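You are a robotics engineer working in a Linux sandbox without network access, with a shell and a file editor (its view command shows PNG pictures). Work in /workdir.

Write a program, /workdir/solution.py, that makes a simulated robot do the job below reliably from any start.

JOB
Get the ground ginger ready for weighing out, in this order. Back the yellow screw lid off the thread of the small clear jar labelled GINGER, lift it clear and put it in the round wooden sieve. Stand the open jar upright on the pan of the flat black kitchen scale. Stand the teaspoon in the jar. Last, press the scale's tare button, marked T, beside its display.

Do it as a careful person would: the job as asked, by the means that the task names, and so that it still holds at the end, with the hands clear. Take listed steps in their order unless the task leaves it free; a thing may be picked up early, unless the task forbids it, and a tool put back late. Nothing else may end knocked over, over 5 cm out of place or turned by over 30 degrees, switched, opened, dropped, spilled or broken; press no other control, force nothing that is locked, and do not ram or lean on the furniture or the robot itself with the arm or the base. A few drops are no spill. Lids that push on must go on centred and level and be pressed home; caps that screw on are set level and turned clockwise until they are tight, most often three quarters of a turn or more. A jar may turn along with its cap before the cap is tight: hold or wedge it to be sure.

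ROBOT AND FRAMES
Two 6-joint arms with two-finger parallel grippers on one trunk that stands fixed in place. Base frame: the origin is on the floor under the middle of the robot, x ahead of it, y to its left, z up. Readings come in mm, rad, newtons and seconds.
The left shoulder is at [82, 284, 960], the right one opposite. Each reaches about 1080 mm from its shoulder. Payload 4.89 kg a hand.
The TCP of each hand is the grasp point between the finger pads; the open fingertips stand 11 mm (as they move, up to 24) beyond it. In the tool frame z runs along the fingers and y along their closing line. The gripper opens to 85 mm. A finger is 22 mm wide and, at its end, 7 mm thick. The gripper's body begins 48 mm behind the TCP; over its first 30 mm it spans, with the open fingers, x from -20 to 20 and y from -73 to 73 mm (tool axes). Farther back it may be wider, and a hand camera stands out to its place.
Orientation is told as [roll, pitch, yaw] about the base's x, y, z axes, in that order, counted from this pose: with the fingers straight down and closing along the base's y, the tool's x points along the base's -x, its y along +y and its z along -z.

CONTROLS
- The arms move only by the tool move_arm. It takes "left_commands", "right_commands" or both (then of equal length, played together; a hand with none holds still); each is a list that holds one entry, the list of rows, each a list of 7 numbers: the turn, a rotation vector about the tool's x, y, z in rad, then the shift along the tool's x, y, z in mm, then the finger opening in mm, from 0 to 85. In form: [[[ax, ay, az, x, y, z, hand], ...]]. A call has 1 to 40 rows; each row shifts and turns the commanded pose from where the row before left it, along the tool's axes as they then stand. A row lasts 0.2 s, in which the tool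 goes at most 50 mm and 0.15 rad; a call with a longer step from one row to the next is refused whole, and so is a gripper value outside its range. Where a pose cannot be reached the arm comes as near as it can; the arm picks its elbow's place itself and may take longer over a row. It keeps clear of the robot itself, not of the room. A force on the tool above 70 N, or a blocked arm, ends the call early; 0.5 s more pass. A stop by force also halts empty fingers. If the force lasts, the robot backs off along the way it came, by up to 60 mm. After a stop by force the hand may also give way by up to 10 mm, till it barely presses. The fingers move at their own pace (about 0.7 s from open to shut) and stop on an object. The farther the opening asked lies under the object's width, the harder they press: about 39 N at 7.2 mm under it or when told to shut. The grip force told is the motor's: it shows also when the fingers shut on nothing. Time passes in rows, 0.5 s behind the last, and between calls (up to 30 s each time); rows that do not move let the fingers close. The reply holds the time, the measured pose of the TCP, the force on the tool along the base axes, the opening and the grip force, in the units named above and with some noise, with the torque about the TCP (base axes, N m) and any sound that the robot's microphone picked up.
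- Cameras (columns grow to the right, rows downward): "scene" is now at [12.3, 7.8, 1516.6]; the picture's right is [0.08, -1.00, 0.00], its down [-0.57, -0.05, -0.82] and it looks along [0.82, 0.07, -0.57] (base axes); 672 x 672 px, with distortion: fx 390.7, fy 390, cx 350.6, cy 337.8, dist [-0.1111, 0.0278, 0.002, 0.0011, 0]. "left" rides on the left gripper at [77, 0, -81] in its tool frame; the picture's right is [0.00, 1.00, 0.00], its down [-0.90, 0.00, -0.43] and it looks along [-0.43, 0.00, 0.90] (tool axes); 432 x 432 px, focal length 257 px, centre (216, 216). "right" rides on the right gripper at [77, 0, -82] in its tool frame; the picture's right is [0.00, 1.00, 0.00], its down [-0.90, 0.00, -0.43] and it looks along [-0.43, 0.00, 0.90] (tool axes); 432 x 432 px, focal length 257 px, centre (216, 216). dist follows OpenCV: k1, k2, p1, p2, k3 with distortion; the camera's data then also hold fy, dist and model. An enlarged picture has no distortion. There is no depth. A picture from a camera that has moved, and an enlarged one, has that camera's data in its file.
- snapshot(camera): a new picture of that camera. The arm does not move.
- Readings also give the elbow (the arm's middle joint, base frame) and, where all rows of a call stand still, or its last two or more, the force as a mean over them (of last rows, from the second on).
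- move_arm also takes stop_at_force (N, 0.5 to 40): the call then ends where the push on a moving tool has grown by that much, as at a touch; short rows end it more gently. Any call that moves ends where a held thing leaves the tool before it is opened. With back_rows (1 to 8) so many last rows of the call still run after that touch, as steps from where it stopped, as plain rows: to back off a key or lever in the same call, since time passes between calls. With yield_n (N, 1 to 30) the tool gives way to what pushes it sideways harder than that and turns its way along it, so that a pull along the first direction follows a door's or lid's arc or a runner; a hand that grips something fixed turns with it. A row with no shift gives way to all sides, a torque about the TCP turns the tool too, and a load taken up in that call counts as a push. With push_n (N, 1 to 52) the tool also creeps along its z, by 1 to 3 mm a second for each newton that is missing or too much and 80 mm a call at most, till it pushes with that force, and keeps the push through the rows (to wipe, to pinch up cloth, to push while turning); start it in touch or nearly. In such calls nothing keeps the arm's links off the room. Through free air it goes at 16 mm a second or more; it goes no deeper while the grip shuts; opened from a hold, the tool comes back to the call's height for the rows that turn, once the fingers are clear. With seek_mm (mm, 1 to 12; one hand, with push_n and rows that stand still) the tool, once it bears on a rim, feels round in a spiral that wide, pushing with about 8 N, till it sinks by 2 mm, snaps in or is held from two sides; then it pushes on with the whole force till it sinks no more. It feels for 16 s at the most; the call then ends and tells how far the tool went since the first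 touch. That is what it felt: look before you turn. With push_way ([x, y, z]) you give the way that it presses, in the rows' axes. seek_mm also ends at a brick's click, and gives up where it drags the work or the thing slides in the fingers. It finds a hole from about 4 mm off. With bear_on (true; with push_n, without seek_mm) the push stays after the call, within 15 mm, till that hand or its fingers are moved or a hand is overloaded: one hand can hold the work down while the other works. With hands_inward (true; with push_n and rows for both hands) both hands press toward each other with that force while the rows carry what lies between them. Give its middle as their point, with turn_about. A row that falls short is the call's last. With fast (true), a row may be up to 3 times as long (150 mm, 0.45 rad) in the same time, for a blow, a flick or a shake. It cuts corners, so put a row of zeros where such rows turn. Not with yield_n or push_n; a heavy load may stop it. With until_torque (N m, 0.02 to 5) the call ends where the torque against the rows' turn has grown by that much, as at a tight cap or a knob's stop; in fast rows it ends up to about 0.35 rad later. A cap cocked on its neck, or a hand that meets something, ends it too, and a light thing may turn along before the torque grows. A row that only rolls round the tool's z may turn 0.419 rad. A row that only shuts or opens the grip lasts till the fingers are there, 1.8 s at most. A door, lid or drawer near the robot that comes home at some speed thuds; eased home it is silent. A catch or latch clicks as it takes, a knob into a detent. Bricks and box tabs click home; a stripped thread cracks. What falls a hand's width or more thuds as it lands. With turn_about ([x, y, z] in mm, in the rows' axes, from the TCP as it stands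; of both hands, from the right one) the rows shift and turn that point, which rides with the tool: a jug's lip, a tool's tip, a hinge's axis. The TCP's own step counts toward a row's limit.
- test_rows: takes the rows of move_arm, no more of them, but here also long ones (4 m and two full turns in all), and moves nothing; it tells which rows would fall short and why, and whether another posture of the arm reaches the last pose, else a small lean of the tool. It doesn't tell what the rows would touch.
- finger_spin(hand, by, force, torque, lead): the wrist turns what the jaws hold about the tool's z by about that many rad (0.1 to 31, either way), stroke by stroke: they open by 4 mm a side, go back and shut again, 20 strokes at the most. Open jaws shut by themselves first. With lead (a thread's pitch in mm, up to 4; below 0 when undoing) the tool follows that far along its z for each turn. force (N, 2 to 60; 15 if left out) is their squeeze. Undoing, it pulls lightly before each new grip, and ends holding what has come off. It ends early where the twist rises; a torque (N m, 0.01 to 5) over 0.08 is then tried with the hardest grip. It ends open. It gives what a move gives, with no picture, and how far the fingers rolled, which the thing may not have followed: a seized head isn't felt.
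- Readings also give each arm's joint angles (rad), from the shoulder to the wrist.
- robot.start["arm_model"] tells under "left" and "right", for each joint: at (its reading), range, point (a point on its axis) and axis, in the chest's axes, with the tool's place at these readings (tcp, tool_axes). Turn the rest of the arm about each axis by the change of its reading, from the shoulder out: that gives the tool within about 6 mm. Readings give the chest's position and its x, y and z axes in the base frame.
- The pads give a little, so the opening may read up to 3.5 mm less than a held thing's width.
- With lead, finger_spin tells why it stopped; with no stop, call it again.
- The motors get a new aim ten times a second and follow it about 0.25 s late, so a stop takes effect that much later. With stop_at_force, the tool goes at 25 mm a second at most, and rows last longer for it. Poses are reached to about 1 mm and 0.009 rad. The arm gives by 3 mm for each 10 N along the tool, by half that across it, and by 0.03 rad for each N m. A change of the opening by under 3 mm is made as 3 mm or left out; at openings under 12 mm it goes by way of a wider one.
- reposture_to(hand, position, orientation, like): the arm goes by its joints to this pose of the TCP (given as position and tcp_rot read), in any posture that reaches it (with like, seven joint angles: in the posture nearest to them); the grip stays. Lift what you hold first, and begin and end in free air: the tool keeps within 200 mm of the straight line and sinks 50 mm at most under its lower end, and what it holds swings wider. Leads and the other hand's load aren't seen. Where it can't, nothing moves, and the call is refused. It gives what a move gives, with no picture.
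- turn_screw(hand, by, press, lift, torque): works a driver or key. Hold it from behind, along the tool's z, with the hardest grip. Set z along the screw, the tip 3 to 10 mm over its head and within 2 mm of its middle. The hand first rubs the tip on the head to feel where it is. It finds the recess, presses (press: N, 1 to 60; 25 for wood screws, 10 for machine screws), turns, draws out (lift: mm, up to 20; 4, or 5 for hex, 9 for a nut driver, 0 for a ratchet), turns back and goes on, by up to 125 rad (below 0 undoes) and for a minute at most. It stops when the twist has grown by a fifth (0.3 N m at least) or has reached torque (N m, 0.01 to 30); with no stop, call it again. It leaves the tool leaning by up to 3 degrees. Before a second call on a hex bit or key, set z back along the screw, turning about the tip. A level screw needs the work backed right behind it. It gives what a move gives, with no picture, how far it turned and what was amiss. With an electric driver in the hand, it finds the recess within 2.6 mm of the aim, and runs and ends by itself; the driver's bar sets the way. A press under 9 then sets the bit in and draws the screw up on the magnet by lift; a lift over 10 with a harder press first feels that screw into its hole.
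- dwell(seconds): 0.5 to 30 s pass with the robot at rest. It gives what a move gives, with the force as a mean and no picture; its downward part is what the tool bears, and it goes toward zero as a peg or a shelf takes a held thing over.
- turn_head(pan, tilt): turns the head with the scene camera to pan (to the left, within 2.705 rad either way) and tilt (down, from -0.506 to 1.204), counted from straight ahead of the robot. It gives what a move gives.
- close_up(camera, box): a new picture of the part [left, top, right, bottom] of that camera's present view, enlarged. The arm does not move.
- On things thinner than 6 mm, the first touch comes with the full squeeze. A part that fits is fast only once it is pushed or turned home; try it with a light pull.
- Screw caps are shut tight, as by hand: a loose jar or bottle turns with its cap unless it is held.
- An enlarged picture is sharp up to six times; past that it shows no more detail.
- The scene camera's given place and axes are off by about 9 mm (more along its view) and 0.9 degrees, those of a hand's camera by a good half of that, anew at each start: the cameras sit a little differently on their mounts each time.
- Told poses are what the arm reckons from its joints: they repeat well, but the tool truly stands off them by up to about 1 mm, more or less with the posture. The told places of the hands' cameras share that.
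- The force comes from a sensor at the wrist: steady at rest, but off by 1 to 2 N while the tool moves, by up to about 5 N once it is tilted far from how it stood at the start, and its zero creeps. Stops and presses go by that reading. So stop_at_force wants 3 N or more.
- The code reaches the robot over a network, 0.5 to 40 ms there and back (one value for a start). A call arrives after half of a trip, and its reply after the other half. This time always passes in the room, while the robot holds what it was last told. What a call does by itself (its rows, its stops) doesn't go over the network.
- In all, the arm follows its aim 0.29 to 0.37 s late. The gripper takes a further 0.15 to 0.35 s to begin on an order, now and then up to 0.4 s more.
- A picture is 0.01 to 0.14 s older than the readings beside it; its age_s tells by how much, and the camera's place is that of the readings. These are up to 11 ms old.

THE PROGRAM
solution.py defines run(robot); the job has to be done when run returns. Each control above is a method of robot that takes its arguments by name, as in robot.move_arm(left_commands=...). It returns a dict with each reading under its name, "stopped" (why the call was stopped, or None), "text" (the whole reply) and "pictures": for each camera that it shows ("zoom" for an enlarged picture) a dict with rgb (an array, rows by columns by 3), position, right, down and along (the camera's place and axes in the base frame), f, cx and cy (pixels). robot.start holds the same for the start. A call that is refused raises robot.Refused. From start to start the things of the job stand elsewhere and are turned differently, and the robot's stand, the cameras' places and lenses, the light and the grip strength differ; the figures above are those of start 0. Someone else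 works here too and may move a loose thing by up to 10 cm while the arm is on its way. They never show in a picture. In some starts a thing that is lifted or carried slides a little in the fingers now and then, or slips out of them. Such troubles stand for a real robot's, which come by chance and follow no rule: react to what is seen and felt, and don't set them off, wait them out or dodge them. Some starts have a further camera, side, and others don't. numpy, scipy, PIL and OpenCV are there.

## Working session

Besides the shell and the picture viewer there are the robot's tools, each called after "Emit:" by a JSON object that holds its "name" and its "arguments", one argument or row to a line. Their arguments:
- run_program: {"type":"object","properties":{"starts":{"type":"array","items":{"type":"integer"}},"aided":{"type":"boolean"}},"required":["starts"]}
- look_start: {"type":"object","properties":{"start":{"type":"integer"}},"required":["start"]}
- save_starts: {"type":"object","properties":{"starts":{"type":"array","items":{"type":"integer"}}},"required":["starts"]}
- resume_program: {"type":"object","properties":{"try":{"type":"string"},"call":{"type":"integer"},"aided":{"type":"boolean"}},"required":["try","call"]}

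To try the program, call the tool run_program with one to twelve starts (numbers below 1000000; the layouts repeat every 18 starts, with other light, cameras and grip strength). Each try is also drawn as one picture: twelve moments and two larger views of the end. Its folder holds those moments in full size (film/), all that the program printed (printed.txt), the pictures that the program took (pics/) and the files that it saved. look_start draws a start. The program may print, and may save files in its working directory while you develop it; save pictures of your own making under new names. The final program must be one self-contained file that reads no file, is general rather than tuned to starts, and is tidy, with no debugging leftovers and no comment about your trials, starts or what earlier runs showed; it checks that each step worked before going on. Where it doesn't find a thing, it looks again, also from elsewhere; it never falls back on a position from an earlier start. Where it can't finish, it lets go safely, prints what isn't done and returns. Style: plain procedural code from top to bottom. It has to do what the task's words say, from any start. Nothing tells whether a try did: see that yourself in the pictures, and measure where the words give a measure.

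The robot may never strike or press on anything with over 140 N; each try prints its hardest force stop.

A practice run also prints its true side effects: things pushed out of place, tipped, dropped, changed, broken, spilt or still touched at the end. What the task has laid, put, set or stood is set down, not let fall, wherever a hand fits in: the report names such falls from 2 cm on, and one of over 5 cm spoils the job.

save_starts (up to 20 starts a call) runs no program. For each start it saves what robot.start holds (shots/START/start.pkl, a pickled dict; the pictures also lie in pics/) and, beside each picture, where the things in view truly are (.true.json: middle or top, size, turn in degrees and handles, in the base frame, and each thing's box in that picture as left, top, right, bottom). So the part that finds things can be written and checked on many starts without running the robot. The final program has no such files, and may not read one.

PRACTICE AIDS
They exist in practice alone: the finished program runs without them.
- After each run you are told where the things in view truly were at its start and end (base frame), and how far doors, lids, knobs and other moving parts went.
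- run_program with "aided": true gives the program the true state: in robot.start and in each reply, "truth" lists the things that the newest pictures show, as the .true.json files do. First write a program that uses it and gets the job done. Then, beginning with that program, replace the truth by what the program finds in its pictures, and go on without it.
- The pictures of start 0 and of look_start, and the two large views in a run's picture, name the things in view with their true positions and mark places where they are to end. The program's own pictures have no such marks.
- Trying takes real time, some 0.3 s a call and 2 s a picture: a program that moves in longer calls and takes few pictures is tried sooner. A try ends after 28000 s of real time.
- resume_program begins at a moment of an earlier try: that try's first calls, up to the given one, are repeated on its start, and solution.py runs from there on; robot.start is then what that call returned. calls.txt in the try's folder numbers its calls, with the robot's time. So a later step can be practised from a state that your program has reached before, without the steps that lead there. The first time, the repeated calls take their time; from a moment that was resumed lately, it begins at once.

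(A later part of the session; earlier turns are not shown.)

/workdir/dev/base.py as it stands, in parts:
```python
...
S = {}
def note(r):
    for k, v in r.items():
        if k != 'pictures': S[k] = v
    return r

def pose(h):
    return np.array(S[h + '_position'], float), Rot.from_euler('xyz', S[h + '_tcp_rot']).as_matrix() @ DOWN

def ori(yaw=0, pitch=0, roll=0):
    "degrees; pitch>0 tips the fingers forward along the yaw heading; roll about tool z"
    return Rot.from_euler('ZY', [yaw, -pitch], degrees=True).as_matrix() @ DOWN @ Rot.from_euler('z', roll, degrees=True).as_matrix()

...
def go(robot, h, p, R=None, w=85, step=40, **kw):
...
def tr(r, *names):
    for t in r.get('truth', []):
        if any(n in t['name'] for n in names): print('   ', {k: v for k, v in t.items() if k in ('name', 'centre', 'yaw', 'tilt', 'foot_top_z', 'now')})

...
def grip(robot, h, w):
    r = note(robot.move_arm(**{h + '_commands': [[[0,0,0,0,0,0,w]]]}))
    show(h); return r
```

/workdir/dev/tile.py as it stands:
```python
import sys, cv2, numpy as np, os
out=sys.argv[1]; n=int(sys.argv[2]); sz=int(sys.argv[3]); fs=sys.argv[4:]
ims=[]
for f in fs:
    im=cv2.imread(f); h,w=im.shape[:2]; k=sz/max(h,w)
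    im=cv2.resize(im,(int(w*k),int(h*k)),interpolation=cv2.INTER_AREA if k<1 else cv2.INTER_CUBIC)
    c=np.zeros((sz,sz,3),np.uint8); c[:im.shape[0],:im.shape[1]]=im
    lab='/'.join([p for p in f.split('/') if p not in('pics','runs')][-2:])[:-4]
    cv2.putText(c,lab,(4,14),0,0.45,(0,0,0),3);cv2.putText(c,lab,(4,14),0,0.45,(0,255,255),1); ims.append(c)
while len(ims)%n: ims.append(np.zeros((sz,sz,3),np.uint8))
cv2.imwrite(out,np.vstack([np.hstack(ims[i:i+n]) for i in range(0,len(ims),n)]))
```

Emit:
{"name": "resume_program", "arguments": {
  "try": "004_start13",
  "call": 37,
  "aided": true
}}

```text
start 13: the program ran to its end; ended at 102 s after 32 calls; force stops 0; side effects: none; picture: runs/005_start13/film.png
truly, at the start (base frame, mm): ginger jar middle [780.0, 99.0, 950.0], turned 134.0 degrees; screw lid of the ginger jar middle [780.0, 99.0, 996.0], turned 134.0 degrees; drum sieve middle [956.0, 356.0, 931.0], turned 1.0 degrees; kitchen scale pan top [768.0, -50.0, 918.0], turned -90.0 degrees; teaspoon middle [751.0, 301.0, 907.0], turned -67.0 degrees; phone stand middle [-1458.0, 1720.0, 895.0], turned 138.0 degrees; kitchen scale tare button middle [664.0, -105.0, 919.0], slid to -0.0 (shut 0.0, open 2.0); sponge middle [650.0, 330.0, 916.0]
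truly, at the end (base frame, mm): ginger jar middle [768.0, -50.0, 968.0], turned 122.0 degrees; screw lid of the ginger jar middle [953.0, 356.0, 923.0], turned 175.0 degrees; drum sieve middle [956.0, 356.0, 931.0], turned 1.0 degrees; kitchen scale pan top [768.0, -50.0, 918.0], turned -90.0 degrees; teaspoon middle [783.0, 250.0, 907.0], turned -64.0 degrees; phone stand middle [-1458.0, 1720.0, 895.0], turned 138.0 degrees; kitchen scale tare button middle [664.0, -105.0, 919.0], slid to -0.0 (shut 0.0, open 2.0); sponge middle [650.0, 330.0, 916.0]; rubber stamp middle [820.0, 470.0, 939.0], turned -80.0 degrees; batch card middle [650.0, 520.0, 901.0], turned -88.0 degrees; mug middle [680.0, -330.0, 947.0], turned -160.0 degrees; funnel middle [1020.0, 130.0, 962.0], turned 20.0 degrees; kitchen scale middle [750.0, -50.0, 909.0], turned -90.0 degrees; desk fan speed dial middle [889.0, 672.0, 947.0], turned to 0.0 degrees (shut 0.0, open 120.0); desk fan cord middle [1095.0, 514.0, 921.0]; desk fan middle [955.0, 648.0, 1099.0], turned -110.0 degrees
truly, parts that move: kitchen scale tare button slides from 0 (shut) to 2 (open) mm: -0 at the start, -0 to -0 on the way, -0 at the end; desk fan vanes turns from 0 (shut) to 180 (open) degrees: 0 at the start, 0 to 0 on the way, 0 at the end; top drawer slides from 0 (shut) to 455 (open) mm: 0 at the start, 0 to 0 on the way, 0 at the end; desk fan speed dial turns from 0 (shut) to 120 (open) degrees: 0 at the start, 0 to 0 on the way, 0 at the end; lid of the ink pad turns from 0 (shut) to 180 (open) degrees: 180 at the start, 180 to 180 on the way, 180 at the end
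956.0, 356.0, 931.0], 'yaw': 1.0, 'tilt': 0, 'foot_top_z': [900.0, 962.0]}
go left [ 700  356 1100] err [0.5 0.7 0.3] [ 0.009 -0.003  0.003] None [] F [-0.8, -0.5, -0.7] w 85.1 t 82.6 wall 1.9
go right [780.8  98.8 980.1] err [-0.2 -0.1 -0.4] [ 0.002 -0.     0.001] None [] F [0.9, -0.5, -3.5] w 70.7 t 83.9 wall 1.9
    right [780.6, 98.7, 979.7] [0.003, 1.255, -2.44] F [0.9, -0.5, -3.5] T [0.17, -0.2, 0.08] w 70.7 g 44.6 None
go right [768 -50 980] err [-0.4  0.2  1.1] [0.001 0.001 0.003] None [] F [1.3, 0.4, -0.2] w 70.7 t 86.1 wall 2.8
    {'name': 'ginger jar', 'centre': [768.0, -49.0, 968.0], 'yaw': 122.0, 'tilt': 0, 'foot_top_z': [918.0, 1018.0]}
    {'name': 'screw lid of the ginger jar', 'centre': [953.0, 356.0, 923.0], 'yaw': 175.0, 'tilt': 0, 'foot_top_z': [916.0, 930.0]}
go right [768 -50 960] err [-0.4  0.1 21.1] [-0.001  0.001  0.003] stopped in row 3 (right hand): the force on the tool changed by as much as was asked; the commanded pose now lies on the row's line, as far along as the tool got [] F [1.2, 0.0, -0.4] w 70.7 t 87.3 wall 1.5
    right [767.6, -49.9, 981.1] [-0.009, 1.258, -2.716] F [1.2, -0.5, -1.5] T [0.04, -0.1, 0.13] w 85.1 g 0.1 None
go right [ 681.3  -90.  1011.9] err [0.7 0.5 0.2] [ 0.     0.002 -0.   ] None [] F [1.4, -0.3, -1.6] w 85.1 t 90.2 wall 1.8
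    {'name': 'ginger jar', 'centre': [768.0, -50.0, 968.0], 'yaw': 122.0, 'tilt': 0, 'foot_top_z': [918.0, 1018.0]}
    {'name': 'screw lid of the ginger jar', 'centre': [953.0, 356.0, 923.0], 'yaw': 175.0, 'tilt': 0, 'foot_top_z': [916.0, 930.0]}
go right [ 550 -250 1150] err [0.1 0.5 0.4] [-0.     0.001 -0.   ] None [] F [1.0, -0.4, -1.7] w 85.1 t 92.3 wall 1.3
go left [ 768  -50 1100] err [-4.7 20.9 -1. ] [ 0.001 -0.004 -0.021] None [] F [-1.1, 0.0, -0.4] w 85.1 t 95.3 wall 1.9
    {'name': 'ginger jar', 'centre': [768.0, -50.0, 968.0], 'yaw': 122.0, 'tilt': 0, 'foot_top_z': [918.0, 1018.0]}
    {'name': 'screw lid of the ginger jar', 'centre': [953.0, 356.0, 923.0], 'yaw': 175.0, 'tilt': 0, 'foot_top_z': [916.0, 930.0]}
go left [ 751  301 1000] err [0.8 0.2 1. ] [-0.     0.002  0.006] None [] F [-1.0, -0.4, 0.3] w 85.1 t 98.0 wall 1.7
    {'name': 'teaspoon', 'centre': [751.0, 301.0, 907.0], 'yaw': -67.0, 'tilt': 0, 'foot_top_z': [900.0, 914.0]}
go left [751 301 930] err [-0.2  0.1 -0.3] [ 0.001  0.    -0.003] None [] F [-1.6, -0.6, 0.9] w 85.1 t 101.6 wall 2.7
    {'name': 'teaspoon', 'centre': [783.0, 250.0, 907.0], 'yaw': -64.0, 'tilt': 0, 'foot_top_z': [900.0, 914.0]}
```

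```bash
cd /workdir; head -28 runs/005_start13/printed.txt | cut -c1-420; P=runs/005_start13/pics; python3 dev/tile.py dev/t.png 5 390 $(ls $P/*.png | grep -v 000_ | tail -15)
```

```text
model True ['stopped', 'text', 't', 'left_position', 'left_tcp_rot', 'left_force', 'left_wrist_torque', 'left_width', 'left_grip_force', 'left_joint angles', 'left_elbow', 'right_position', 'right_tcp_rot', 'right_force', 'right_wrist_torque', 'right_width', 'right_grip_force', 'right_joint angles', 'right_elbow', 'chest position', 'chest axes', 'taken', 'truth', 'pictures', 'arm_model']
    left [780.8, 98.6, 1010.1] [0.009, -0.003, -1.92] F [0.0, -0.4, -0.6] T [0.07, -0.01, -0.01] w 68.8 g 44.0 None
go left [ 780.8   98.6 1015.1] err [-0.1  0.2  0. ] [-0.001  0.     0.   ] None [] F [-0.7, -0.8, -1.2] w 68.8 t 68.3 wall 1.1
go left [ 780.8   98.6 1050.1] err [-0.5 -0.2 -0.2] [0. 0. 0.] None [] F [-0.2, -0.4, -0.3] w 68.8 t 69.6 wall 1.6
    {'name': 'ginger jar', 'centre': [780.0, 99.0, 950.0], 'yaw': 134.0, 'tilt': 0, 'foot_top_z': [900.0, 1000.0]}
    {'name': 'screw lid of the ginger jar', 'centre': [780.0, 98.0, 1039.0], 'yaw': 74.0, 'tilt': 0, 'foot_top_z': [1032.0, 1046.0]}
go left [ 800  250 1050] err [-0.3  0.2  0.4] [-0.002  0.007 -0.003] None [] F [0.0, 0.0, -0.5] w 67.5 t 71.7 wall 3.5
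go left [ 930  356 1010] err [ 0.8  0.1 -0.1] [ 0.008  0.002 -0.002] None [] F [-1.1, -0.9, 0.3] w 67.5 t 73.9 wall 3.8
    {'name': 'ginger jar', 'centre': [780.0, 99.0, 950.0], 'yaw': 134.0, 'tilt': 0, 'foot_top_z': [900.0, 1000.0]}
    {'name': 'screw lid of the ginger jar', 'centre': [931.0, 356.0, 1011.0], 'yaw': 175.0, 'tilt': 17, 'foot_top_z': [993.0, 1028.0]}
    {'name': 'drum sieve', 'centre': [956.0, 356.0, 931.0], 'yaw': 1.0, 'tilt': 0, 'foot_top_z': [900.0, 962.0]}
go left [950 356 960] err [-0.6 -0.5  0.2] [-0.003 -0.004  0.005] None [] F [-1.2, -1.0, 0.3] w 67.5 t 75.2 wall 1.9
go left [950 356 915] err [ 0.3 -0.1 20. ] [-0.003 -0.004  0.005] stopped in row 9 (left hand): the force on the tool changed by as much as was asked; the commanded pose now lies on the row's line, as far along as the tool got [] F [-0.9, 0.0, 1.5] w 67.5 t 77.6 wall 3.8
    {'name': 'ginger jar', 'centre': [780.0, 98.0, 950.0], 'yaw': 134.0, 'tilt': 0, 'foot_top_z': [900.0, 1000.0]}
    {'name': 'screw lid of the ginger jar', 'centre': [950.0, 356.0, 936.0], 'yaw': 175.0, 'tilt': 18, 'foot_top_z': [918.0, 953.0]}
    {'name': 'drum sieve', 'centre': [956.0, 356.0, 931.0], 'yaw': 1.0, 'tilt': 0, 'foot_top_z': [900.0, 962.0]}
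    left [950.3, 356.0, 935.0] [0.005, -0.318, -0.091] F [-1.0, -0.2, 0.6] T [0.03, -0.11, 0.02] w 80.8 g 0.1 None
    {'name': 'ginger jar', 'centre': [780.0, 98.0, 950.0], 'yaw': 134.0, 'tilt': 0, 'foot_top_z': [900.0, 1000.0]}
    {'name': 'screw lid of the ginger jar', 'centre': [953.0, 356.0, 923.0], 'yaw': 175.0, 'tilt': 0, 'foot_top_z': [916.0, 930.0]}
    {'name': 'drum sieve', 'centre': [956.0, 356.0, 931.0], 'yaw': 1.0, 'tilt': 0, 'foot_top_z': [900.0, 962.0]}
go left [ 900  356 1040] err [ 0.1 -0.1 -0.4] [-0.004  0.003 -0.005] None [] F [-0.9, -0.5, 0.4] w 80.8 t 80.8 wall 1.9
    {'name': 'ginger jar', 'centre': [780.0, 99.0, 950.0], 'yaw': 134.0, 'tilt': 0, 'foot_top_z': [900.0, 1000.0]}
    {'name': 'screw lid of the ginger jar', 'centre': [953.0, 356.0, 923.0], 'yaw': 175.0, 'tilt': 0, 'foot_top_z': [916.0, 930.0]}
    {'name': 'drum sieve', 'centre': [956.0, 356.0, 931.0], 'yaw': 1.0, 'tilt': 0, 'foot_top_z': [900.0, 962.0]}
go left [ 700  356 1100] err [0.5 0.7 0.3] [ 0.009 -0.003  0.003] None [] F [-0.8, -0.5, -0.7] w 85.1 t 82.6 wall 1.9
go right [780.8  98.8 980.1] err [-0.2 -0.1 -0.4] [ 0.002 -0.     0.001] None [] F [0.9, -0.5, -3.5] w 70.7 t 83.9 wall 1.9
    right [780.6, 98.7, 979.7] [0.003, 1.255, -2.44] F [0.9, -0.5, -3.5] T [0.17, -0.2, 0.08] w 70.7 g 44.6 None
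go right [768 -50 980] err [-0.4  0.2  1.1] [0.001 0.001 0.003] None [] F [1.3, 0.4, -0.2] w 70.7 t 86.1 wall 2.8
```

View /workdir/dev/t.png

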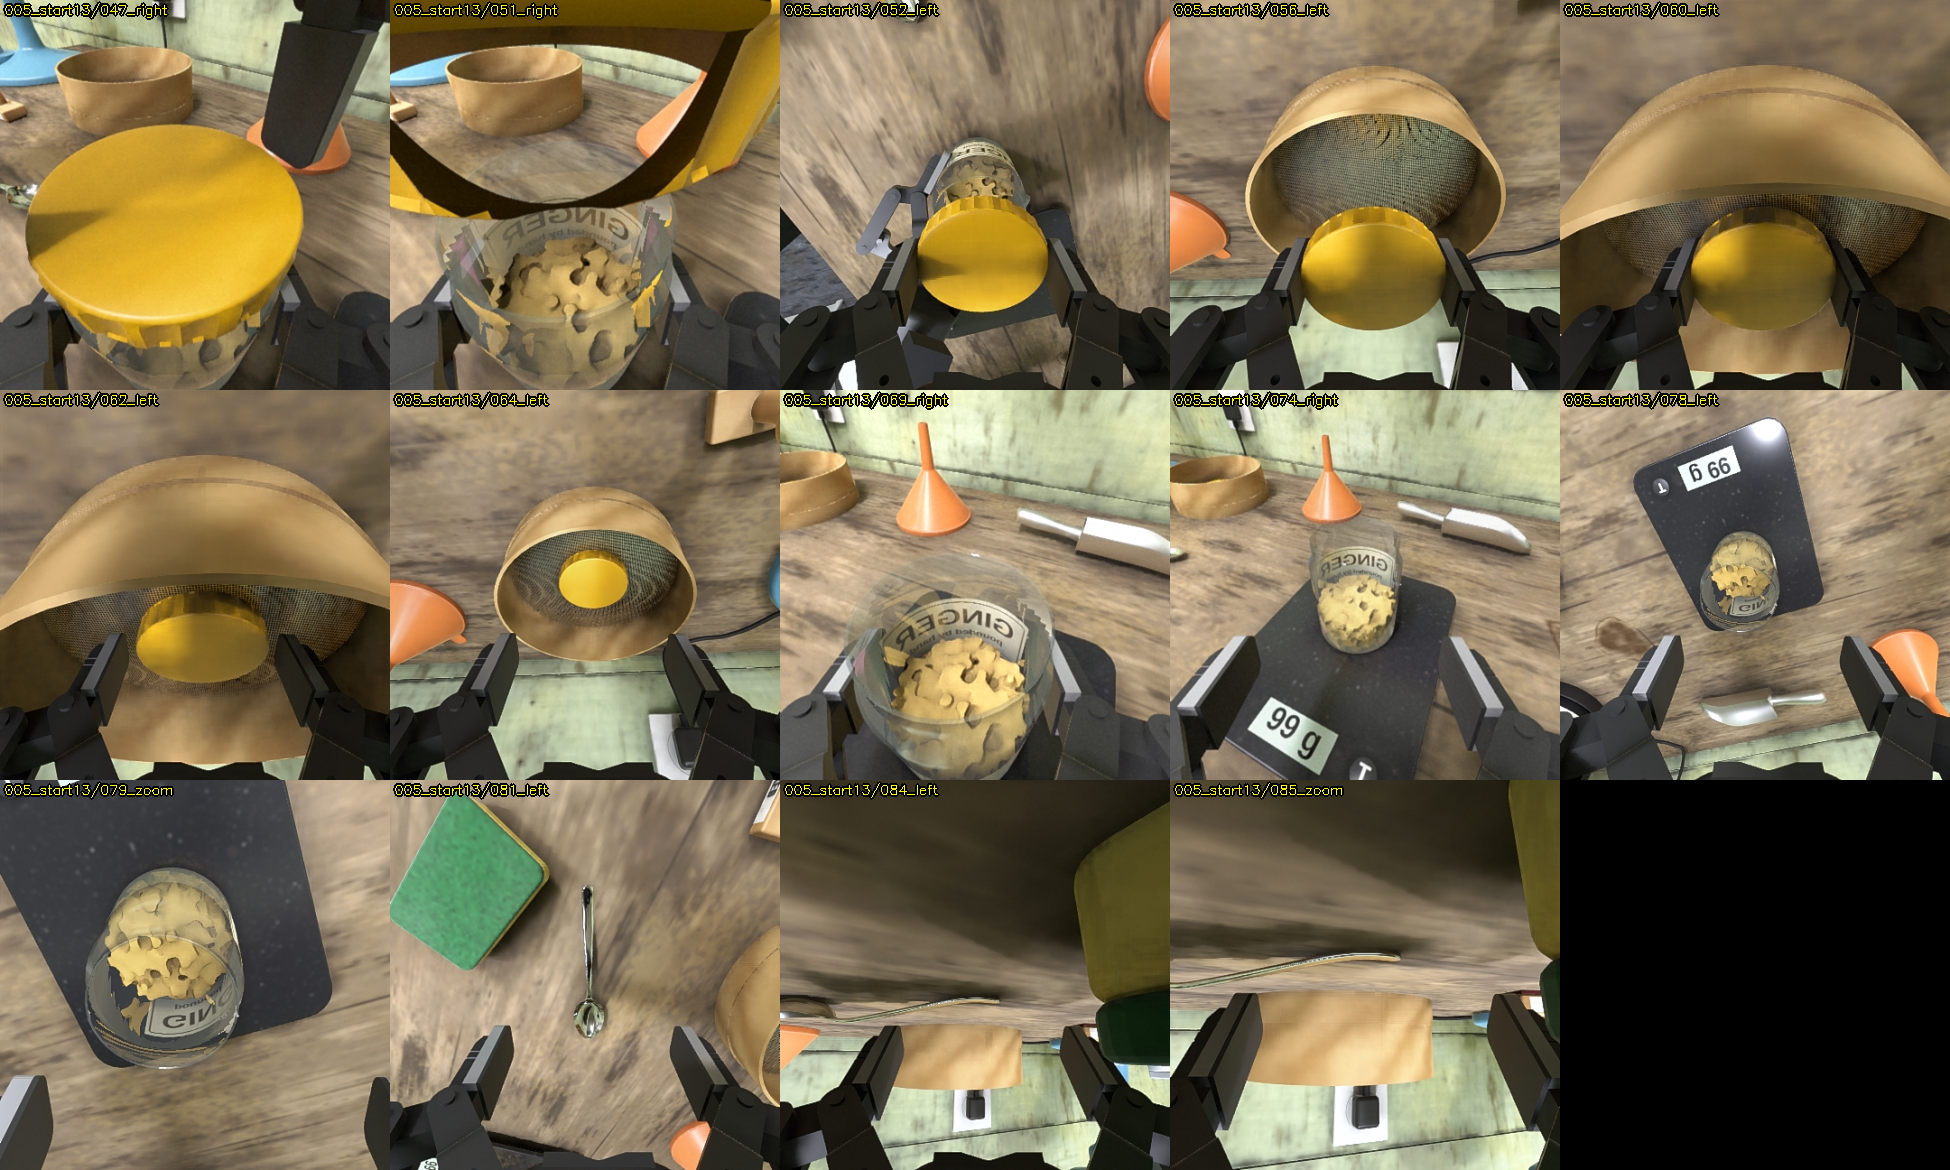

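```bash
cd /workdir; tail -12 runs/005_start13/calls.txt | tr '\n' ';'; cat dev/base.py > solution.py; cat >> solution.py <<'E'

def run(robot):
    note(robot.start); S['model'] = robot.start.get('arm_model')
    go(robot, 'left', [700, 250, 1150], ori(0), w=85)
    r = robot.snapshot(camera='left'); tr(r, 'spoon')
    t = 25
    for k in range(3):
        sp = [x for x in r['truth'] if x['name'] == 'teaspoon'][0]
        d = np.array([np.cos(np.radians(sp['yaw'])), np.sin(np.radians(sp['yaw'])), 0])
        g = np.array(sp['centre']) - 38 * d; g[2] = 900
        R = ori(sp['yaw'] + 180, -t)
        tip = np.array([0, 0, 23.5]) + np.array([-6, 0, 0])
        p = g - R @ tip; p[2] = 900 + 23.5 * np.cos(np.radians(t)) + 11 * np.sin(np.radians(t))
        if k == 0: go(robot, 'left', [740, 280, 1100], ori(60), w=30)
        go(robot, 'left', p + [0, 0, [100, 40, 10][k]], R, w=30)
        r = robot.snapshot(camera='left'); tr(r, 'spoon')
    go(robot, 'left', p + [0, 0, -6], R, w=30, step=2, stop_at_force=3)
    p, _ = pose('left')
    go(robot, 'left', p + [0, 0, 1.5], R, w=30)
    grip(robot, 'left', 0)
    r = robot.snapshot(camera='left'); tr(r, 'spoon')
    go(robot, 'left', p + [0, 0, 50], R, w=0, step=15)
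    r = robot.snapshot(camera='left'); tr(r, 'spoon')
    go(robot, 'left', [740, 200, 1080], ori(30, 0), w=0)
    R = ori(-35, 90 - t)
    go(robot, 'left', [740, 80, 1160], R, w=0)
    r = robot.snapshot(camera='left'); tr(r, 'spoon')
    p = np.array([768, -50, 1018 + 108 + 15]) - R @ (tip - [0,0,6])
    go(robot, 'left', p, R, w=0)
    r = robot.snapshot(camera='left'); tr(r, 'spoon')
    r = robot.snapshot(camera='right')
    for k in range(5):
        go(robot, 'left', p - [0, 0, 40 + 15*k], R, w=0, step=4, stop_at_force=4)
        r = robot.snapshot(camera='left'); tr(r, 'spoon', 'ginger jar')
        if S['stopped']: break
    r = robot.snapshot(camera='right')
    grip(robot, 'left', 30)
    r = robot.snapshot(camera='left'); tr(r, 'spoon')
    grip(robot, 'left', 60)
    r = robot.snapshot(camera='left'); tr(r, 'spoon')
    p, R = pose('left')
    go(robot, 'left', p - 100 * R[:, 2], R, w=60, step=15)
    r = robot.snapshot(camera='left'); tr(r, 'spoon')
    go(robot, 'left', [600, 300, 1200], ori(0))
    R = ori(20, 35, 180)
    b = np.array([664, -105, 921.]); p = b - R @ np.array([-9, 0, 23])
    go(robot, 'right', p + [0, 0, 60], R, w=0)
    r = robot.snapshot(camera='right')
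    go(robot, 'right', p + [0, 0, 8], R, w=0)
    go(robot, 'right', p + [0, 0, -8], R, w=0, step=1.5, stop_at_force=6)
    print(S['text']); tr(robot.snapshot(camera='right'), 'button')
    go(robot, 'right', p + [-20, 0, 80], R, w=85)
    r = robot.snapshot(camera='right'); tr(r, 'spoon', 'button')
E
```

```text
58 88.5 s move_arm;59 90.2 s move_arm;60 90.2 s snapshot;61 92.3 s move_arm;62 95.3 s move_arm;63 95.3 s snapshot;64 95.3 s close_up;65 98.0 s move_arm;66 98.0 s snapshot;67 101.6 s move_arm;68 101.7 s snapshot;69 101.7 s close_up;
```

Emit:
{"name": "resume_program", "arguments": {
  "try": "005_start13",
  "call": 64,
  "aided": true
}}

```text
start 13: the program ran to its end; ended at 145 s after 46 calls; force stops 0; side effects: none; picture: runs/006_start13/film.png
truly, at the start (base frame, mm): ginger jar middle [780.0, 99.0, 950.0], turned 134.0 degrees; screw lid of the ginger jar middle [780.0, 99.0, 996.0], turned 134.0 degrees; drum sieve middle [956.0, 356.0, 931.0], turned 1.0 degrees; kitchen scale pan top [768.0, -50.0, 918.0], turned -90.0 degrees; teaspoon middle [751.0, 301.0, 907.0], turned -67.0 degrees; phone stand middle [-1458.0, 1720.0, 895.0], turned 138.0 degrees; kitchen scale tare button middle [664.0, -105.0, 919.0], slid to -0.0 (shut 0.0, open 2.0); sponge middle [650.0, 330.0, 916.0]
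truly, at the end (base frame, mm): ginger jar middle [769.0, -49.0, 968.0], turned 123.0 degrees; screw lid of the ginger jar middle [955.0, 355.0, 923.0], turned 175.0 degrees; drum sieve middle [956.0, 356.0, 931.0], turned 1.0 degrees; kitchen scale pan top [768.0, -50.0, 918.0], turned -90.0 degrees; teaspoon middle [789.0, 252.0, 907.0], turned -61.0 degrees; phone stand middle [-1458.0, 1720.0, 895.0], turned 138.0 degrees; kitchen scale tare button middle [664.0, -105.0, 919.0], slid to -0.0 (shut 0.0, open 2.0); kitchen scale middle [750.0, -50.0, 909.0], turned -90.0 degrees; mug middle [680.0, -330.0, 947.0], turned -160.0 degrees; sponge middle [650.0, 330.0, 916.0]; batch card middle [650.0, 520.0, 901.0], turned -88.0 degrees; rubber stamp middle [820.0, 470.0, 939.0], turned -80.0 degrees; flour scoop middle [1020.0, -110.0, 921.0], turned 88.0 degrees; funnel middle [1020.0, 130.0, 962.0], turned 20.0 degrees
truly, parts that move: kitchen scale tare button slides from 0 (shut) to 2 (open) mm: -0 at the start, -0 to 1.7 on the way, -0 at the end; desk fan speed dial turns from 0 (shut) to 120 (open) degrees: 0 at the start, 0 to 0 on the way, 0 at the end; desk fan vanes turns from 0 (shut) to 180 (open) degrees: 0 at the start, 0 to 0 on the way, 0 at the end; lid of the ink pad turns from 0 (shut) to 180 (open) degrees: 180 at the start, 180 to 180 on the way, 180 at the end
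, 0.7] T [-0.01, -0.07, 0.04] w 30.1 g 0.0 None
    {'name': 'teaspoon', 'centre': [789.0, 252.0, 907.0], 'yaw': -61.0, 'tilt': 5, 'foot_top_z': [899.0, 915.0]}
    left [753.7, -39.8, 1043.4] [0.005, -1.129, -0.622] F [-1.8, 0.6, 0.6] T [-0.02, -0.08, 0.03] w 60.0 g 0.1 None
    {'name': 'teaspoon', 'centre': [789.0, 252.0, 907.0], 'yaw': -61.0, 'tilt': 5, 'foot_top_z': [899.0, 915.0]}
go left [ 679.9   12.5 1086.2] err [-0.4  0.2 -0.6] [ 0.    -0.002 -0.   ] None [] F [-1.3, 0.6, 0.6] w 60.0 t 132.5 wall 2.4
    {'name': 'teaspoon', 'centre': [789.0, 252.0, 907.0], 'yaw': -61.0, 'tilt': 5, 'foot_top_z': [899.0, 915.0]}
go left [ 600  300 1200] err [-1.2 -0.6  1.1] [-0.003 -0.     0.002] None [] F [-1.1, -0.1, -0.4] w 84.8 t 135.4 wall 3.6
go right [ 658.5 -107.  1005. ] err [-0.2 -0.5  0.7] [-0.  0.  0.] None [] F [-0.3, -0.8, -0.5] w 0.0 t 138.1 wall 3.9
go right [ 658.5 -107.   953. ] err [-0.2  0.5 -0.6] [-0.  0.  0.] None [] F [0.3, -0.6, -0.3] w 0.0 t 140.1 wall 2.3
go right [ 658.5 -107.   937. ] err [-0.3  0.6  7.3] [ 0.     0.002 -0.   ] stopped in row 10 (right hand): the force on the tool changed by as much as was asked; the commanded pose now lies on the row's line, as far along as the tool got [] F [0.3, -0.2, 1.8] w 0.0 t 142.6 wall 3.5
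t: 142.6
left_position: [599.2, 299.5, 1200.8]
left_tcp_rot: [0.003, 0.0, -0.002]
left_force: [-0.1, -0.5, 0.3]
left_wrist_torque: [0.06, -0.02, 0.02]
left_width: 84.8
left_grip_force: 0.2
left_joint angles: [-0.023, 0.115, 0.0, 1.3, 1.414, 1.574, -0.026]
left_elbow: [109.1, 414.1, 1382.1]
right_position: [658.2, -106.4, 944.3]
right_tcp_rot: [0.0, 0.613, -2.792]
right_force: [0.3, -0.2, 1.8]
right_wrist_torque: [0.05, -0.05, 0.01]
right_width: 0.0
right_grip_force: 34.9
right_joint angles: [0.265, 0.569, 0.0, 1.307, -0.654, -1.524, -0.068]
right_elbow: [279.1, -353.0, 1318.1]
right joints allow a turn about the tool's z of: [3.142, -2.967]
chest position: [0.1, 0.2, 960.1]
chest axes: [[1.0, 0.0, 0.0], [0.0, 1.0, 0.0], [0.0, 0.0, 1.0]]
heard: click
stopped in row 10 (right hand): the force on the tool changed by as much as was asked; the commanded pose now lies on the row's line, as far along as the tool got
    {'name': 'kitchen scale tare button', 'centre': [664.0, -105.0, 917.0], 'now': 1.7}
go right [ 638.5 -107.  1025. ] err [ 0.6 -0.1 -0.4] [-0.    -0.002  0.   ] None [] F [0.1, -0.3, -0.7] w 85.1 t 144.5 wall 2.6
    {'name': 'kitchen scale tare button', 'centre': [664.0, -105.0, 919.0], 'now': -0.0}
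```

```bash
cd /workdir; head -32 runs/006_start13/printed.txt | cut -c1-260; P=runs/006_start13/pics; python3 dev/tile.py dev/t.png 6 320 $(ls $P/*.png | grep -v 000_ | tail -22)
```

```text
go left [ 700  250 1150] err [-1.2  0.4  0.3] [0.    0.002 0.   ] None [] F [0.1, -0.5, -0.3] w 85.1 t 97.1 wall 2.1
    {'name': 'teaspoon', 'centre': [751.0, 301.0, 907.0], 'yaw': -67.0, 'tilt': 0, 'foot_top_z': [900.0, 914.0]}
go left [ 740  280 1100] err [-0.3 -0.1  0.9] [-0.003 -0.     0.   ] None [] F [-0.5, -0.5, 0.0] w 30.1 t 99.6 wall 2.2
go left [ 734.4  340.1 1025.9] err [-0.2 -0.4 -0. ] [ 0.003  0.004 -0.002] None [] F [-0.2, 0.2, 0.5] w 30.1 t 101.8 wall 2.0
    {'name': 'teaspoon', 'centre': [751.0, 301.0, 907.0], 'yaw': -67.0, 'tilt': 0, 'foot_top_z': [900.0, 914.0]}
go left [734.4 340.1 965.9] err [ 0.   0.6 -0.3] [ 0.001 -0.007 -0.002] None [] F [-0.3, 0.4, 0.1] w 30.1 t 102.9 wall 1.3
    {'name': 'teaspoon', 'centre': [773.0, 267.0, 907.0], 'yaw': -65.0, 'tilt': 0, 'foot_top_z': [900.0, 915.0]}
go left [755.  305.5 935.9] err [-0.3 -0.5 -0.2] [-0.005  0.004  0.005] None [] F [-0.6, 0.0, -0.1] w 30.1 t 104.0 wall 1.5
    {'name': 'teaspoon', 'centre': [783.0, 250.0, 907.0], 'yaw': -64.0, 'tilt': 0, 'foot_top_z': [900.0, 914.0]}
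go left [755.  305.5 919.9] err [ 0.4 -0.2  5.5] [-0.     0.005 -0.004] stopped in row 8 (left hand): the force on the tool changed by as much as was asked; the commanded pose now lies on the row's line, as far along as the tool got [] F [0.0, 0.2, 1.1] w 30.1
go left [755.4 305.3 926.9] err [-0.2  0.  -0.5] [-0.    -0.003 -0.004] None [] F [-0.5, -0.2, 0.4] w 30.1 t 106.9 wall 0.8
    left [755.5, 305.1, 928.3] [0.0, 0.433, 2.009] F [-0.9, -0.5, 3.3] T [0.02, -0.1, 0.03] w 0.0 g 36.4 None
    {'name': 'teaspoon', 'centre': [789.0, 252.0, 907.0], 'yaw': -61.0, 'tilt': 4, 'foot_top_z': [899.0, 916.0]}
go left [755.4 305.3 975.4] err [-0.5  0.5 -1.1] [-0.    -0.005 -0.004] None [] F [-0.9, 0.7, 0.1] w 0.0 t 109.9 wall 2.4
    {'name': 'teaspoon', 'centre': [789.0, 252.0, 907.0], 'yaw': -61.0, 'tilt': 5, 'foot_top_z': [899.0, 915.0]}
go left [ 740  200 1080] err [-0.9  0.6  0.3] [ 0.    -0.004  0.006] None [] F [-0.5, -0.2, -0.3] w 0.0 t 113.0 wall 3.7
go left [ 740   80 1160] err [-0.7 -0.3  0.7] [-0.004 -0.006  0.   ] None [] F [-1.5, 0.3, 0.9] w 0.0 t 116.0 wall 4.4
    {'name': 'teaspoon', 'centre': [789.0, 252.0, 907.0], 'yaw': -61.0, 'tilt': 5, 'foot_top_z': [899.0, 915.0]}
go left [ 752.9  -39.4 1143. ] err [ 0.7  1.3 -0.3] [ 0.    -0.001 -0.002] None [] F [-1.6, 0.7, 0.2] w 0.0 t 118.4 wall 3.8
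    {'name': 'teaspoon', 'centre': [789.0, 252.0, 907.0], 'yaw': -61.0, 'tilt': 5, 'foot_top_z': [899.0, 915.0]}
go left [ 752.9  -39.4 1103. ] err [ 0.3 -0.8  0.2] [ 0.    -0.001 -0.002] None [] F [-1.4, 1.2, 0.7] w 0.0 t 122.0 wall 5.6
    {'name': 'ginger jar', 'centre': [769.0, -49.0, 968.0], 'yaw': 123.0, 'tilt': 0, 'foot_top_z': [918.0, 1018.0]}
    {'name': 'screw lid of the ginger jar', 'centre': [955.0, 355.0, 923.0], 'yaw': 175.0, 'tilt': 0, 'foot_top_z': [916.0, 930.0]}
    {'name': 'teaspoon', 'centre': [789.0, 252.0, 907.0], 'yaw': -61.0, 'tilt': 5, 'foot_top_z': [899.0, 915.0]}
go left [ 752.9  -39.4 1088. ] err [ 0.1 -0.6 -1.2] [ 0.    -0.001 -0.002] None [] F [-1.6, 0.4, 0.7] w 0.0 t 123.5 wall 2.6
    {'name': 'ginger jar', 'centre': [769.0, -49.0, 968.0], 'yaw': 123.0, 'tilt': 0, 'foot_top_z': [918.0, 1018.0]}
    {'name': 'screw lid of the ginger jar', 'centre': [955.0, 355.0, 923.0], 'yaw': 175.0, 'tilt': 0, 'foot_top_z': [916.0, 930.0]}
    {'name': 'teaspoon', 'centre': [789.0, 252.0, 907.0], 'yaw': -61.0, 'tilt': 5, 'foot_top_z': [899.0, 915.0]}
go left [ 752.9  -39.4 1073. ] err [-0.4  0.1  0.6] [-0.002 -0.002 -0.002] None [] F [-1.8, 0.6, 1.1] w 0.0 t 124.9 wall 2.7
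    {'name': 'ginger jar', 'centre': [769.0, -49.0, 968.0], 'yaw': 123.0, 'tilt': 0, 'foot_top_z': [918.0, 1018.0]}
    {'name': 'screw lid of the ginger jar', 'centre': [955.0, 355.0, 923.0], 'yaw': 175.0, 'tilt': 0, 'foot_top_z': [916.0, 930.0]}
    {'name': 'teaspoon', 'centre': [789.0, 252.0, 907.0], 'yaw': -61.0, 'tilt': 5, 'foot_top_z': [899.0, 915.0]}
```

View /workdir/dev/t.png

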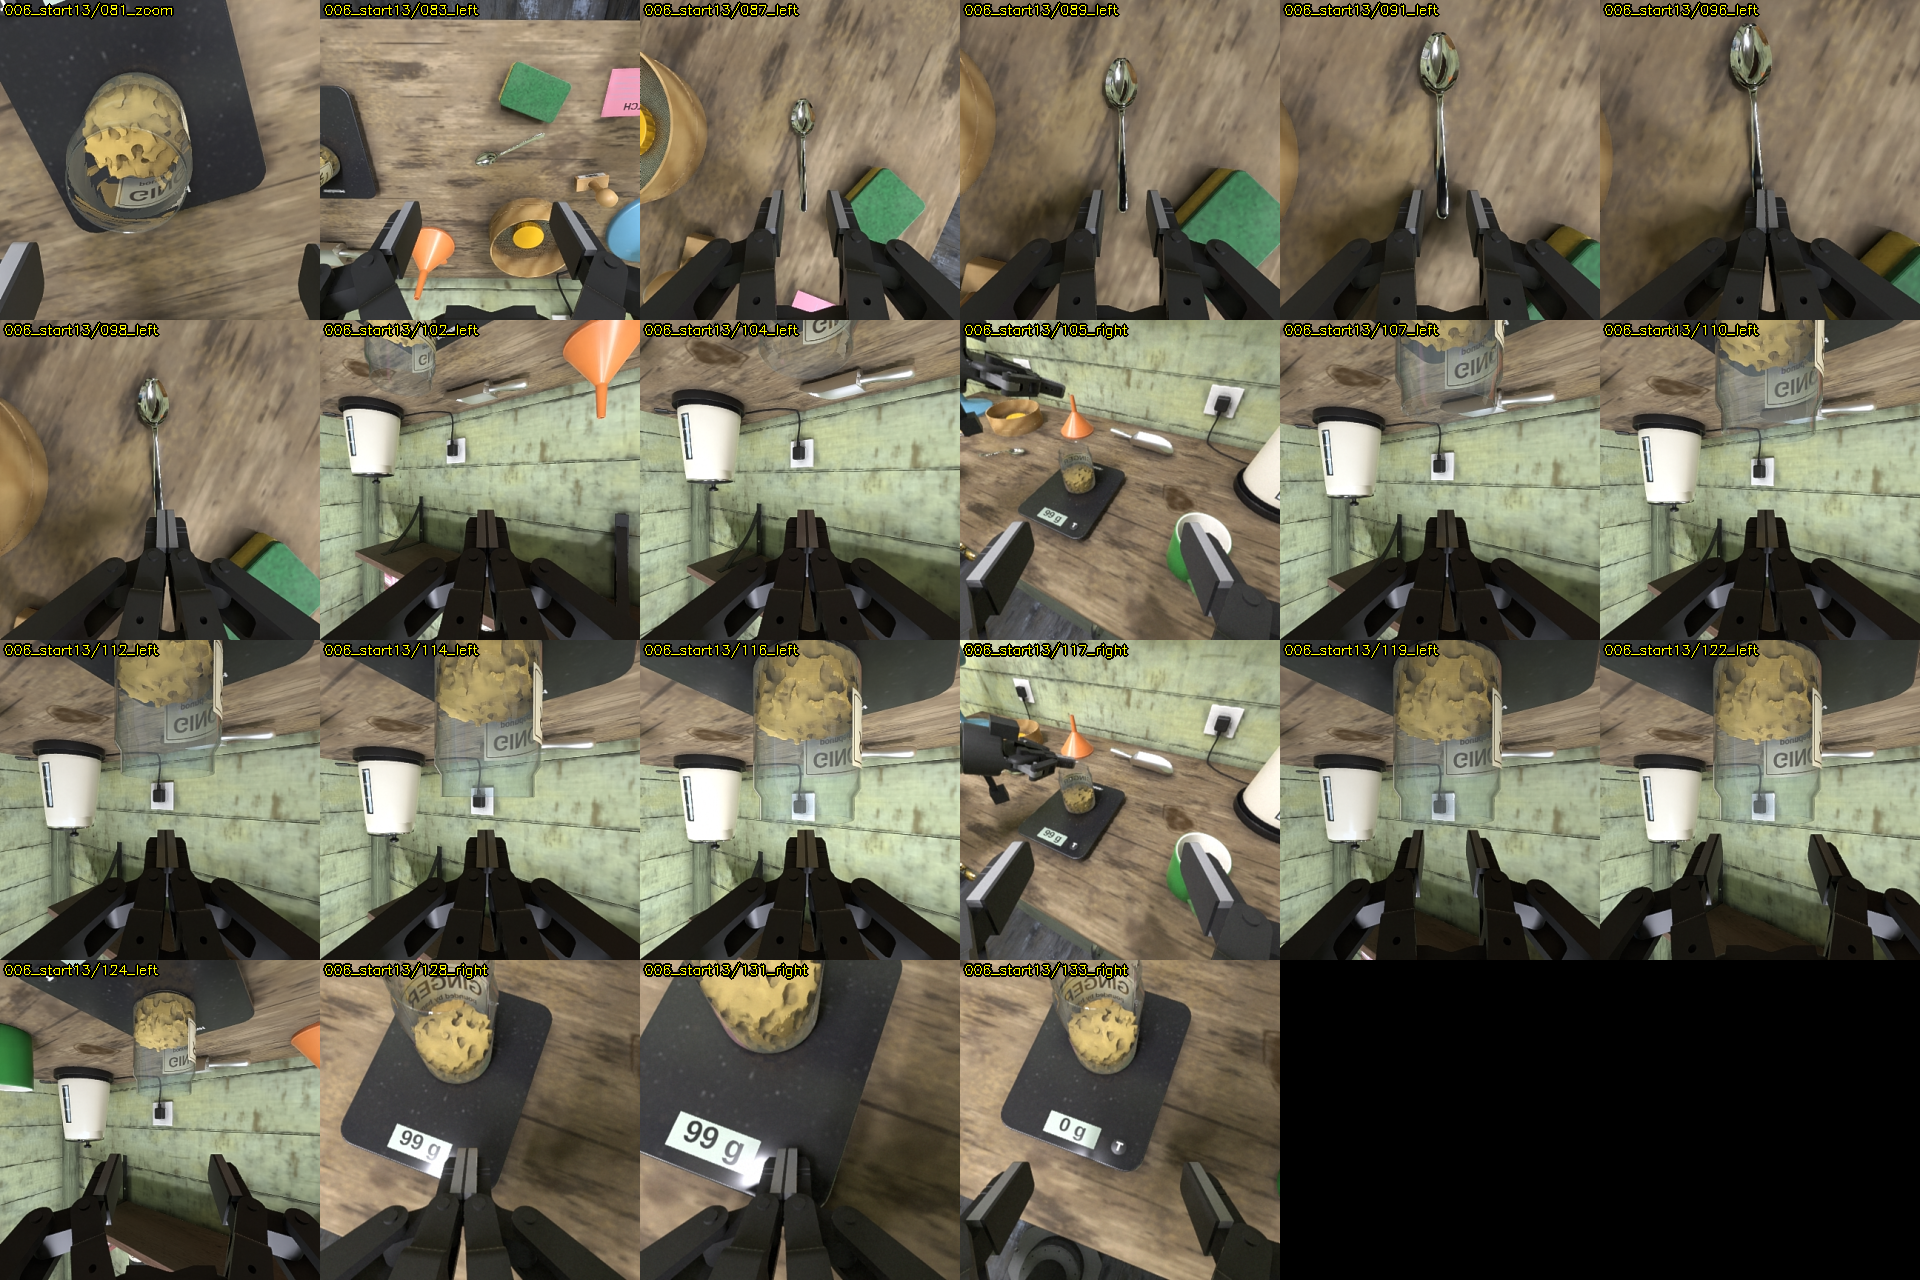

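```bash
cd /workdir; python3 - <<'E'
s=open('solution.py').read()
s=s.replace("for k in range(3):","for k in range(5):").replace("[100, 40, 10][k]","[100, 40, 30, 20, 10][k]")
s=s[:s.index("    go(robot, 'left', [600, 300, 1200], ori(0))")]+"    robot.snapshot(camera='right')\n"
open('solution.py','w').write(s)
E
```

```text
(no output)
```

Emit:
{"name": "resume_program", "arguments": {
  "try": "005_start13",
  "call": 64,
  "aided": true
}}

```text
start 13: the program ran to its end; ended at 133 s after 43 calls; force stops 0; side effects: none; picture: runs/007_start13/film.png
truly, at the start (base frame, mm): ginger jar middle [780.0, 99.0, 950.0], turned 134.0 degrees; screw lid of the ginger jar middle [780.0, 99.0, 996.0], turned 134.0 degrees; drum sieve middle [956.0, 356.0, 931.0], turned 1.0 degrees; kitchen scale pan top [768.0, -50.0, 918.0], turned -90.0 degrees; teaspoon middle [751.0, 301.0, 907.0], turned -67.0 degrees; phone stand middle [-1458.0, 1720.0, 895.0], turned 138.0 degrees; kitchen scale tare button middle [664.0, -105.0, 919.0], slid to -0.0 (shut 0.0, open 2.0); sponge middle [650.0, 330.0, 916.0]
truly, at the end (base frame, mm): ginger jar middle [769.0, -49.0, 968.0], turned 123.0 degrees; screw lid of the ginger jar middle [955.0, 355.0, 923.0], turned 175.0 degrees; drum sieve middle [956.0, 356.0, 931.0], turned 1.0 degrees; kitchen scale pan top [768.0, -50.0, 918.0], turned -90.0 degrees; teaspoon middle [786.0, -54.0, 997.0], turned 171.0 degrees; phone stand middle [-1458.0, 1720.0, 895.0], turned 138.0 degrees; kitchen scale tare button middle [664.0, -105.0, 919.0], slid to -0.0 (shut 0.0, open 2.0); kitchen scale middle [750.0, -50.0, 909.0], turned -90.0 degrees; mug middle [680.0, -330.0, 947.0], turned -160.0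 degrees; sponge middle [650.0, 330.0, 916.0]; funnel middle [1020.0, 130.0, 962.0], turned 20.0 degrees; flour scoop middle [1020.0, -110.0, 921.0], turned 88.0 degrees
truly, parts that move: kitchen scale tare button slides from 0 (shut) to 2 (open) mm: -0 at the start, -0 to -0 on the way, -0 at the end; desk fan vanes turns from 0 (shut) to 180 (open) degrees: 0 at the start, 0 to 0 on the way, 0 at the end; desk fan speed dial turns from 0 (shut) to 120 (open) degrees: 0 at the start, 0 to 0 on the way, 0 at the end; lid of the ink pad turns from 0 (shut) to 180 (open) degrees: 180 at the start, 180 to 180 on the way, 180 at the end
 'centre': [769.0, -49.0, 968.0], 'yaw': 123.0, 'tilt': 0, 'foot_top_z': [918.0, 1018.0]}
    {'name': 'screw lid of the ginger jar', 'centre': [955.0, 355.0, 923.0], 'yaw': 175.0, 'tilt': 0, 'foot_top_z': [916.0, 930.0]}
    {'name': 'teaspoon', 'centre': [769.0, -51.0, 1046.0], 'yaw': 2.0, 'tilt': 90, 'foot_top_z': [976.0, 1115.0]}
go left [ 752.9  -39.4 1073. ] err [0.1 0.1 0.6] [-0.001  0.001  0.005] None [] F [-1.5, 0.4, 0.4] w 8.3 t 125.6 wall 2.2
    {'name': 'ginger jar', 'centre': [769.0, -49.0, 968.0], 'yaw': 123.0, 'tilt': 0, 'foot_top_z': [918.0, 1018.0]}
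    {'name': 'screw lid of the ginger jar', 'centre': [955.0, 355.0, 923.0], 'yaw': 175.0, 'tilt': 0, 'foot_top_z': [916.0, 930.0]}
    {'name': 'teaspoon', 'centre': [769.0, -51.0, 1031.0], 'yaw': -8.0, 'tilt': 90, 'foot_top_z': [962.0, 1101.0]}
go left [ 752.9  -39.4 1058. ] err [ 0.4 -0.5  0.1] [ 0.002 -0.006  0.001] None [] F [-1.8, 0.5, 0.4] w 8.3 t 127.0 wall 3.7
    {'name': 'ginger jar', 'centre': [769.0, -49.0, 968.0], 'yaw': 123.0, 'tilt': 0, 'foot_top_z': [918.0, 1018.0]}
    {'name': 'screw lid of the ginger jar', 'centre': [955.0, 355.0, 923.0], 'yaw': 175.0, 'tilt': 0, 'foot_top_z': [916.0, 930.0]}
    {'name': 'teaspoon', 'centre': [769.0, -52.0, 1016.0], 'yaw': -62.0, 'tilt': 90, 'foot_top_z': [946.0, 1086.0]}
go left [ 752.9  -39.4 1043. ] err [ 0.1 -0.7 -0.4] [-0.005 -0.001 -0.01 ] None [] F [-1.9, 0.3, 0.8] w 8.3 t 128.5 wall 4.2
    {'name': 'ginger jar', 'centre': [769.0, -49.0, 968.0], 'yaw': 123.0, 'tilt': 0, 'foot_top_z': [918.0, 1018.0]}
    {'name': 'screw lid of the ginger jar', 'centre': [955.0, 355.0, 923.0], 'yaw': 175.0, 'tilt': 0, 'foot_top_z': [916.0, 930.0]}
    {'name': 'teaspoon', 'centre': [769.0, -52.0, 1001.0], 'yaw': -110.0, 'tilt': 90, 'foot_top_z': [931.0, 1070.0]}
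    left [753.0, -40.1, 1042.5] [-0.016, -1.135, -0.588] F [-1.8, 0.4, 0.6] T [0.0, -0.08, 0.06] w 30.4 g 0.0 None
    {'name': 'teaspoon', 'centre': [784.0, -53.0, 999.0], 'yaw': 174.0, 'tilt': 75, 'foot_top_z': [928.0, 1069.0]}
    left [753.0, -40.1, 1042.5] [-0.016, -1.135, -0.588] F [-2.0, 0.6, 0.3] T [-0.04, -0.13, 0.05] w 60.5 g 0.2 None
    {'name': 'teaspoon', 'centre': [786.0, -53.0, 998.0], 'yaw': 172.0, 'tilt': 73, 'foot_top_z': [928.0, 1068.0]}
go left [ 678.5   11.5 1084.7] err [0.3 0.6 0.4] [ 0.001  0.    -0.   ] None [] F [-1.4, 0.7, 0.3] w 60.5 t 133.2 wall 5.3
    {'name': 'teaspoon', 'centre': [786.0, -54.0, 997.0], 'yaw': 171.0, 'tilt': 72, 'foot_top_z': [927.0, 1067.0]}
```

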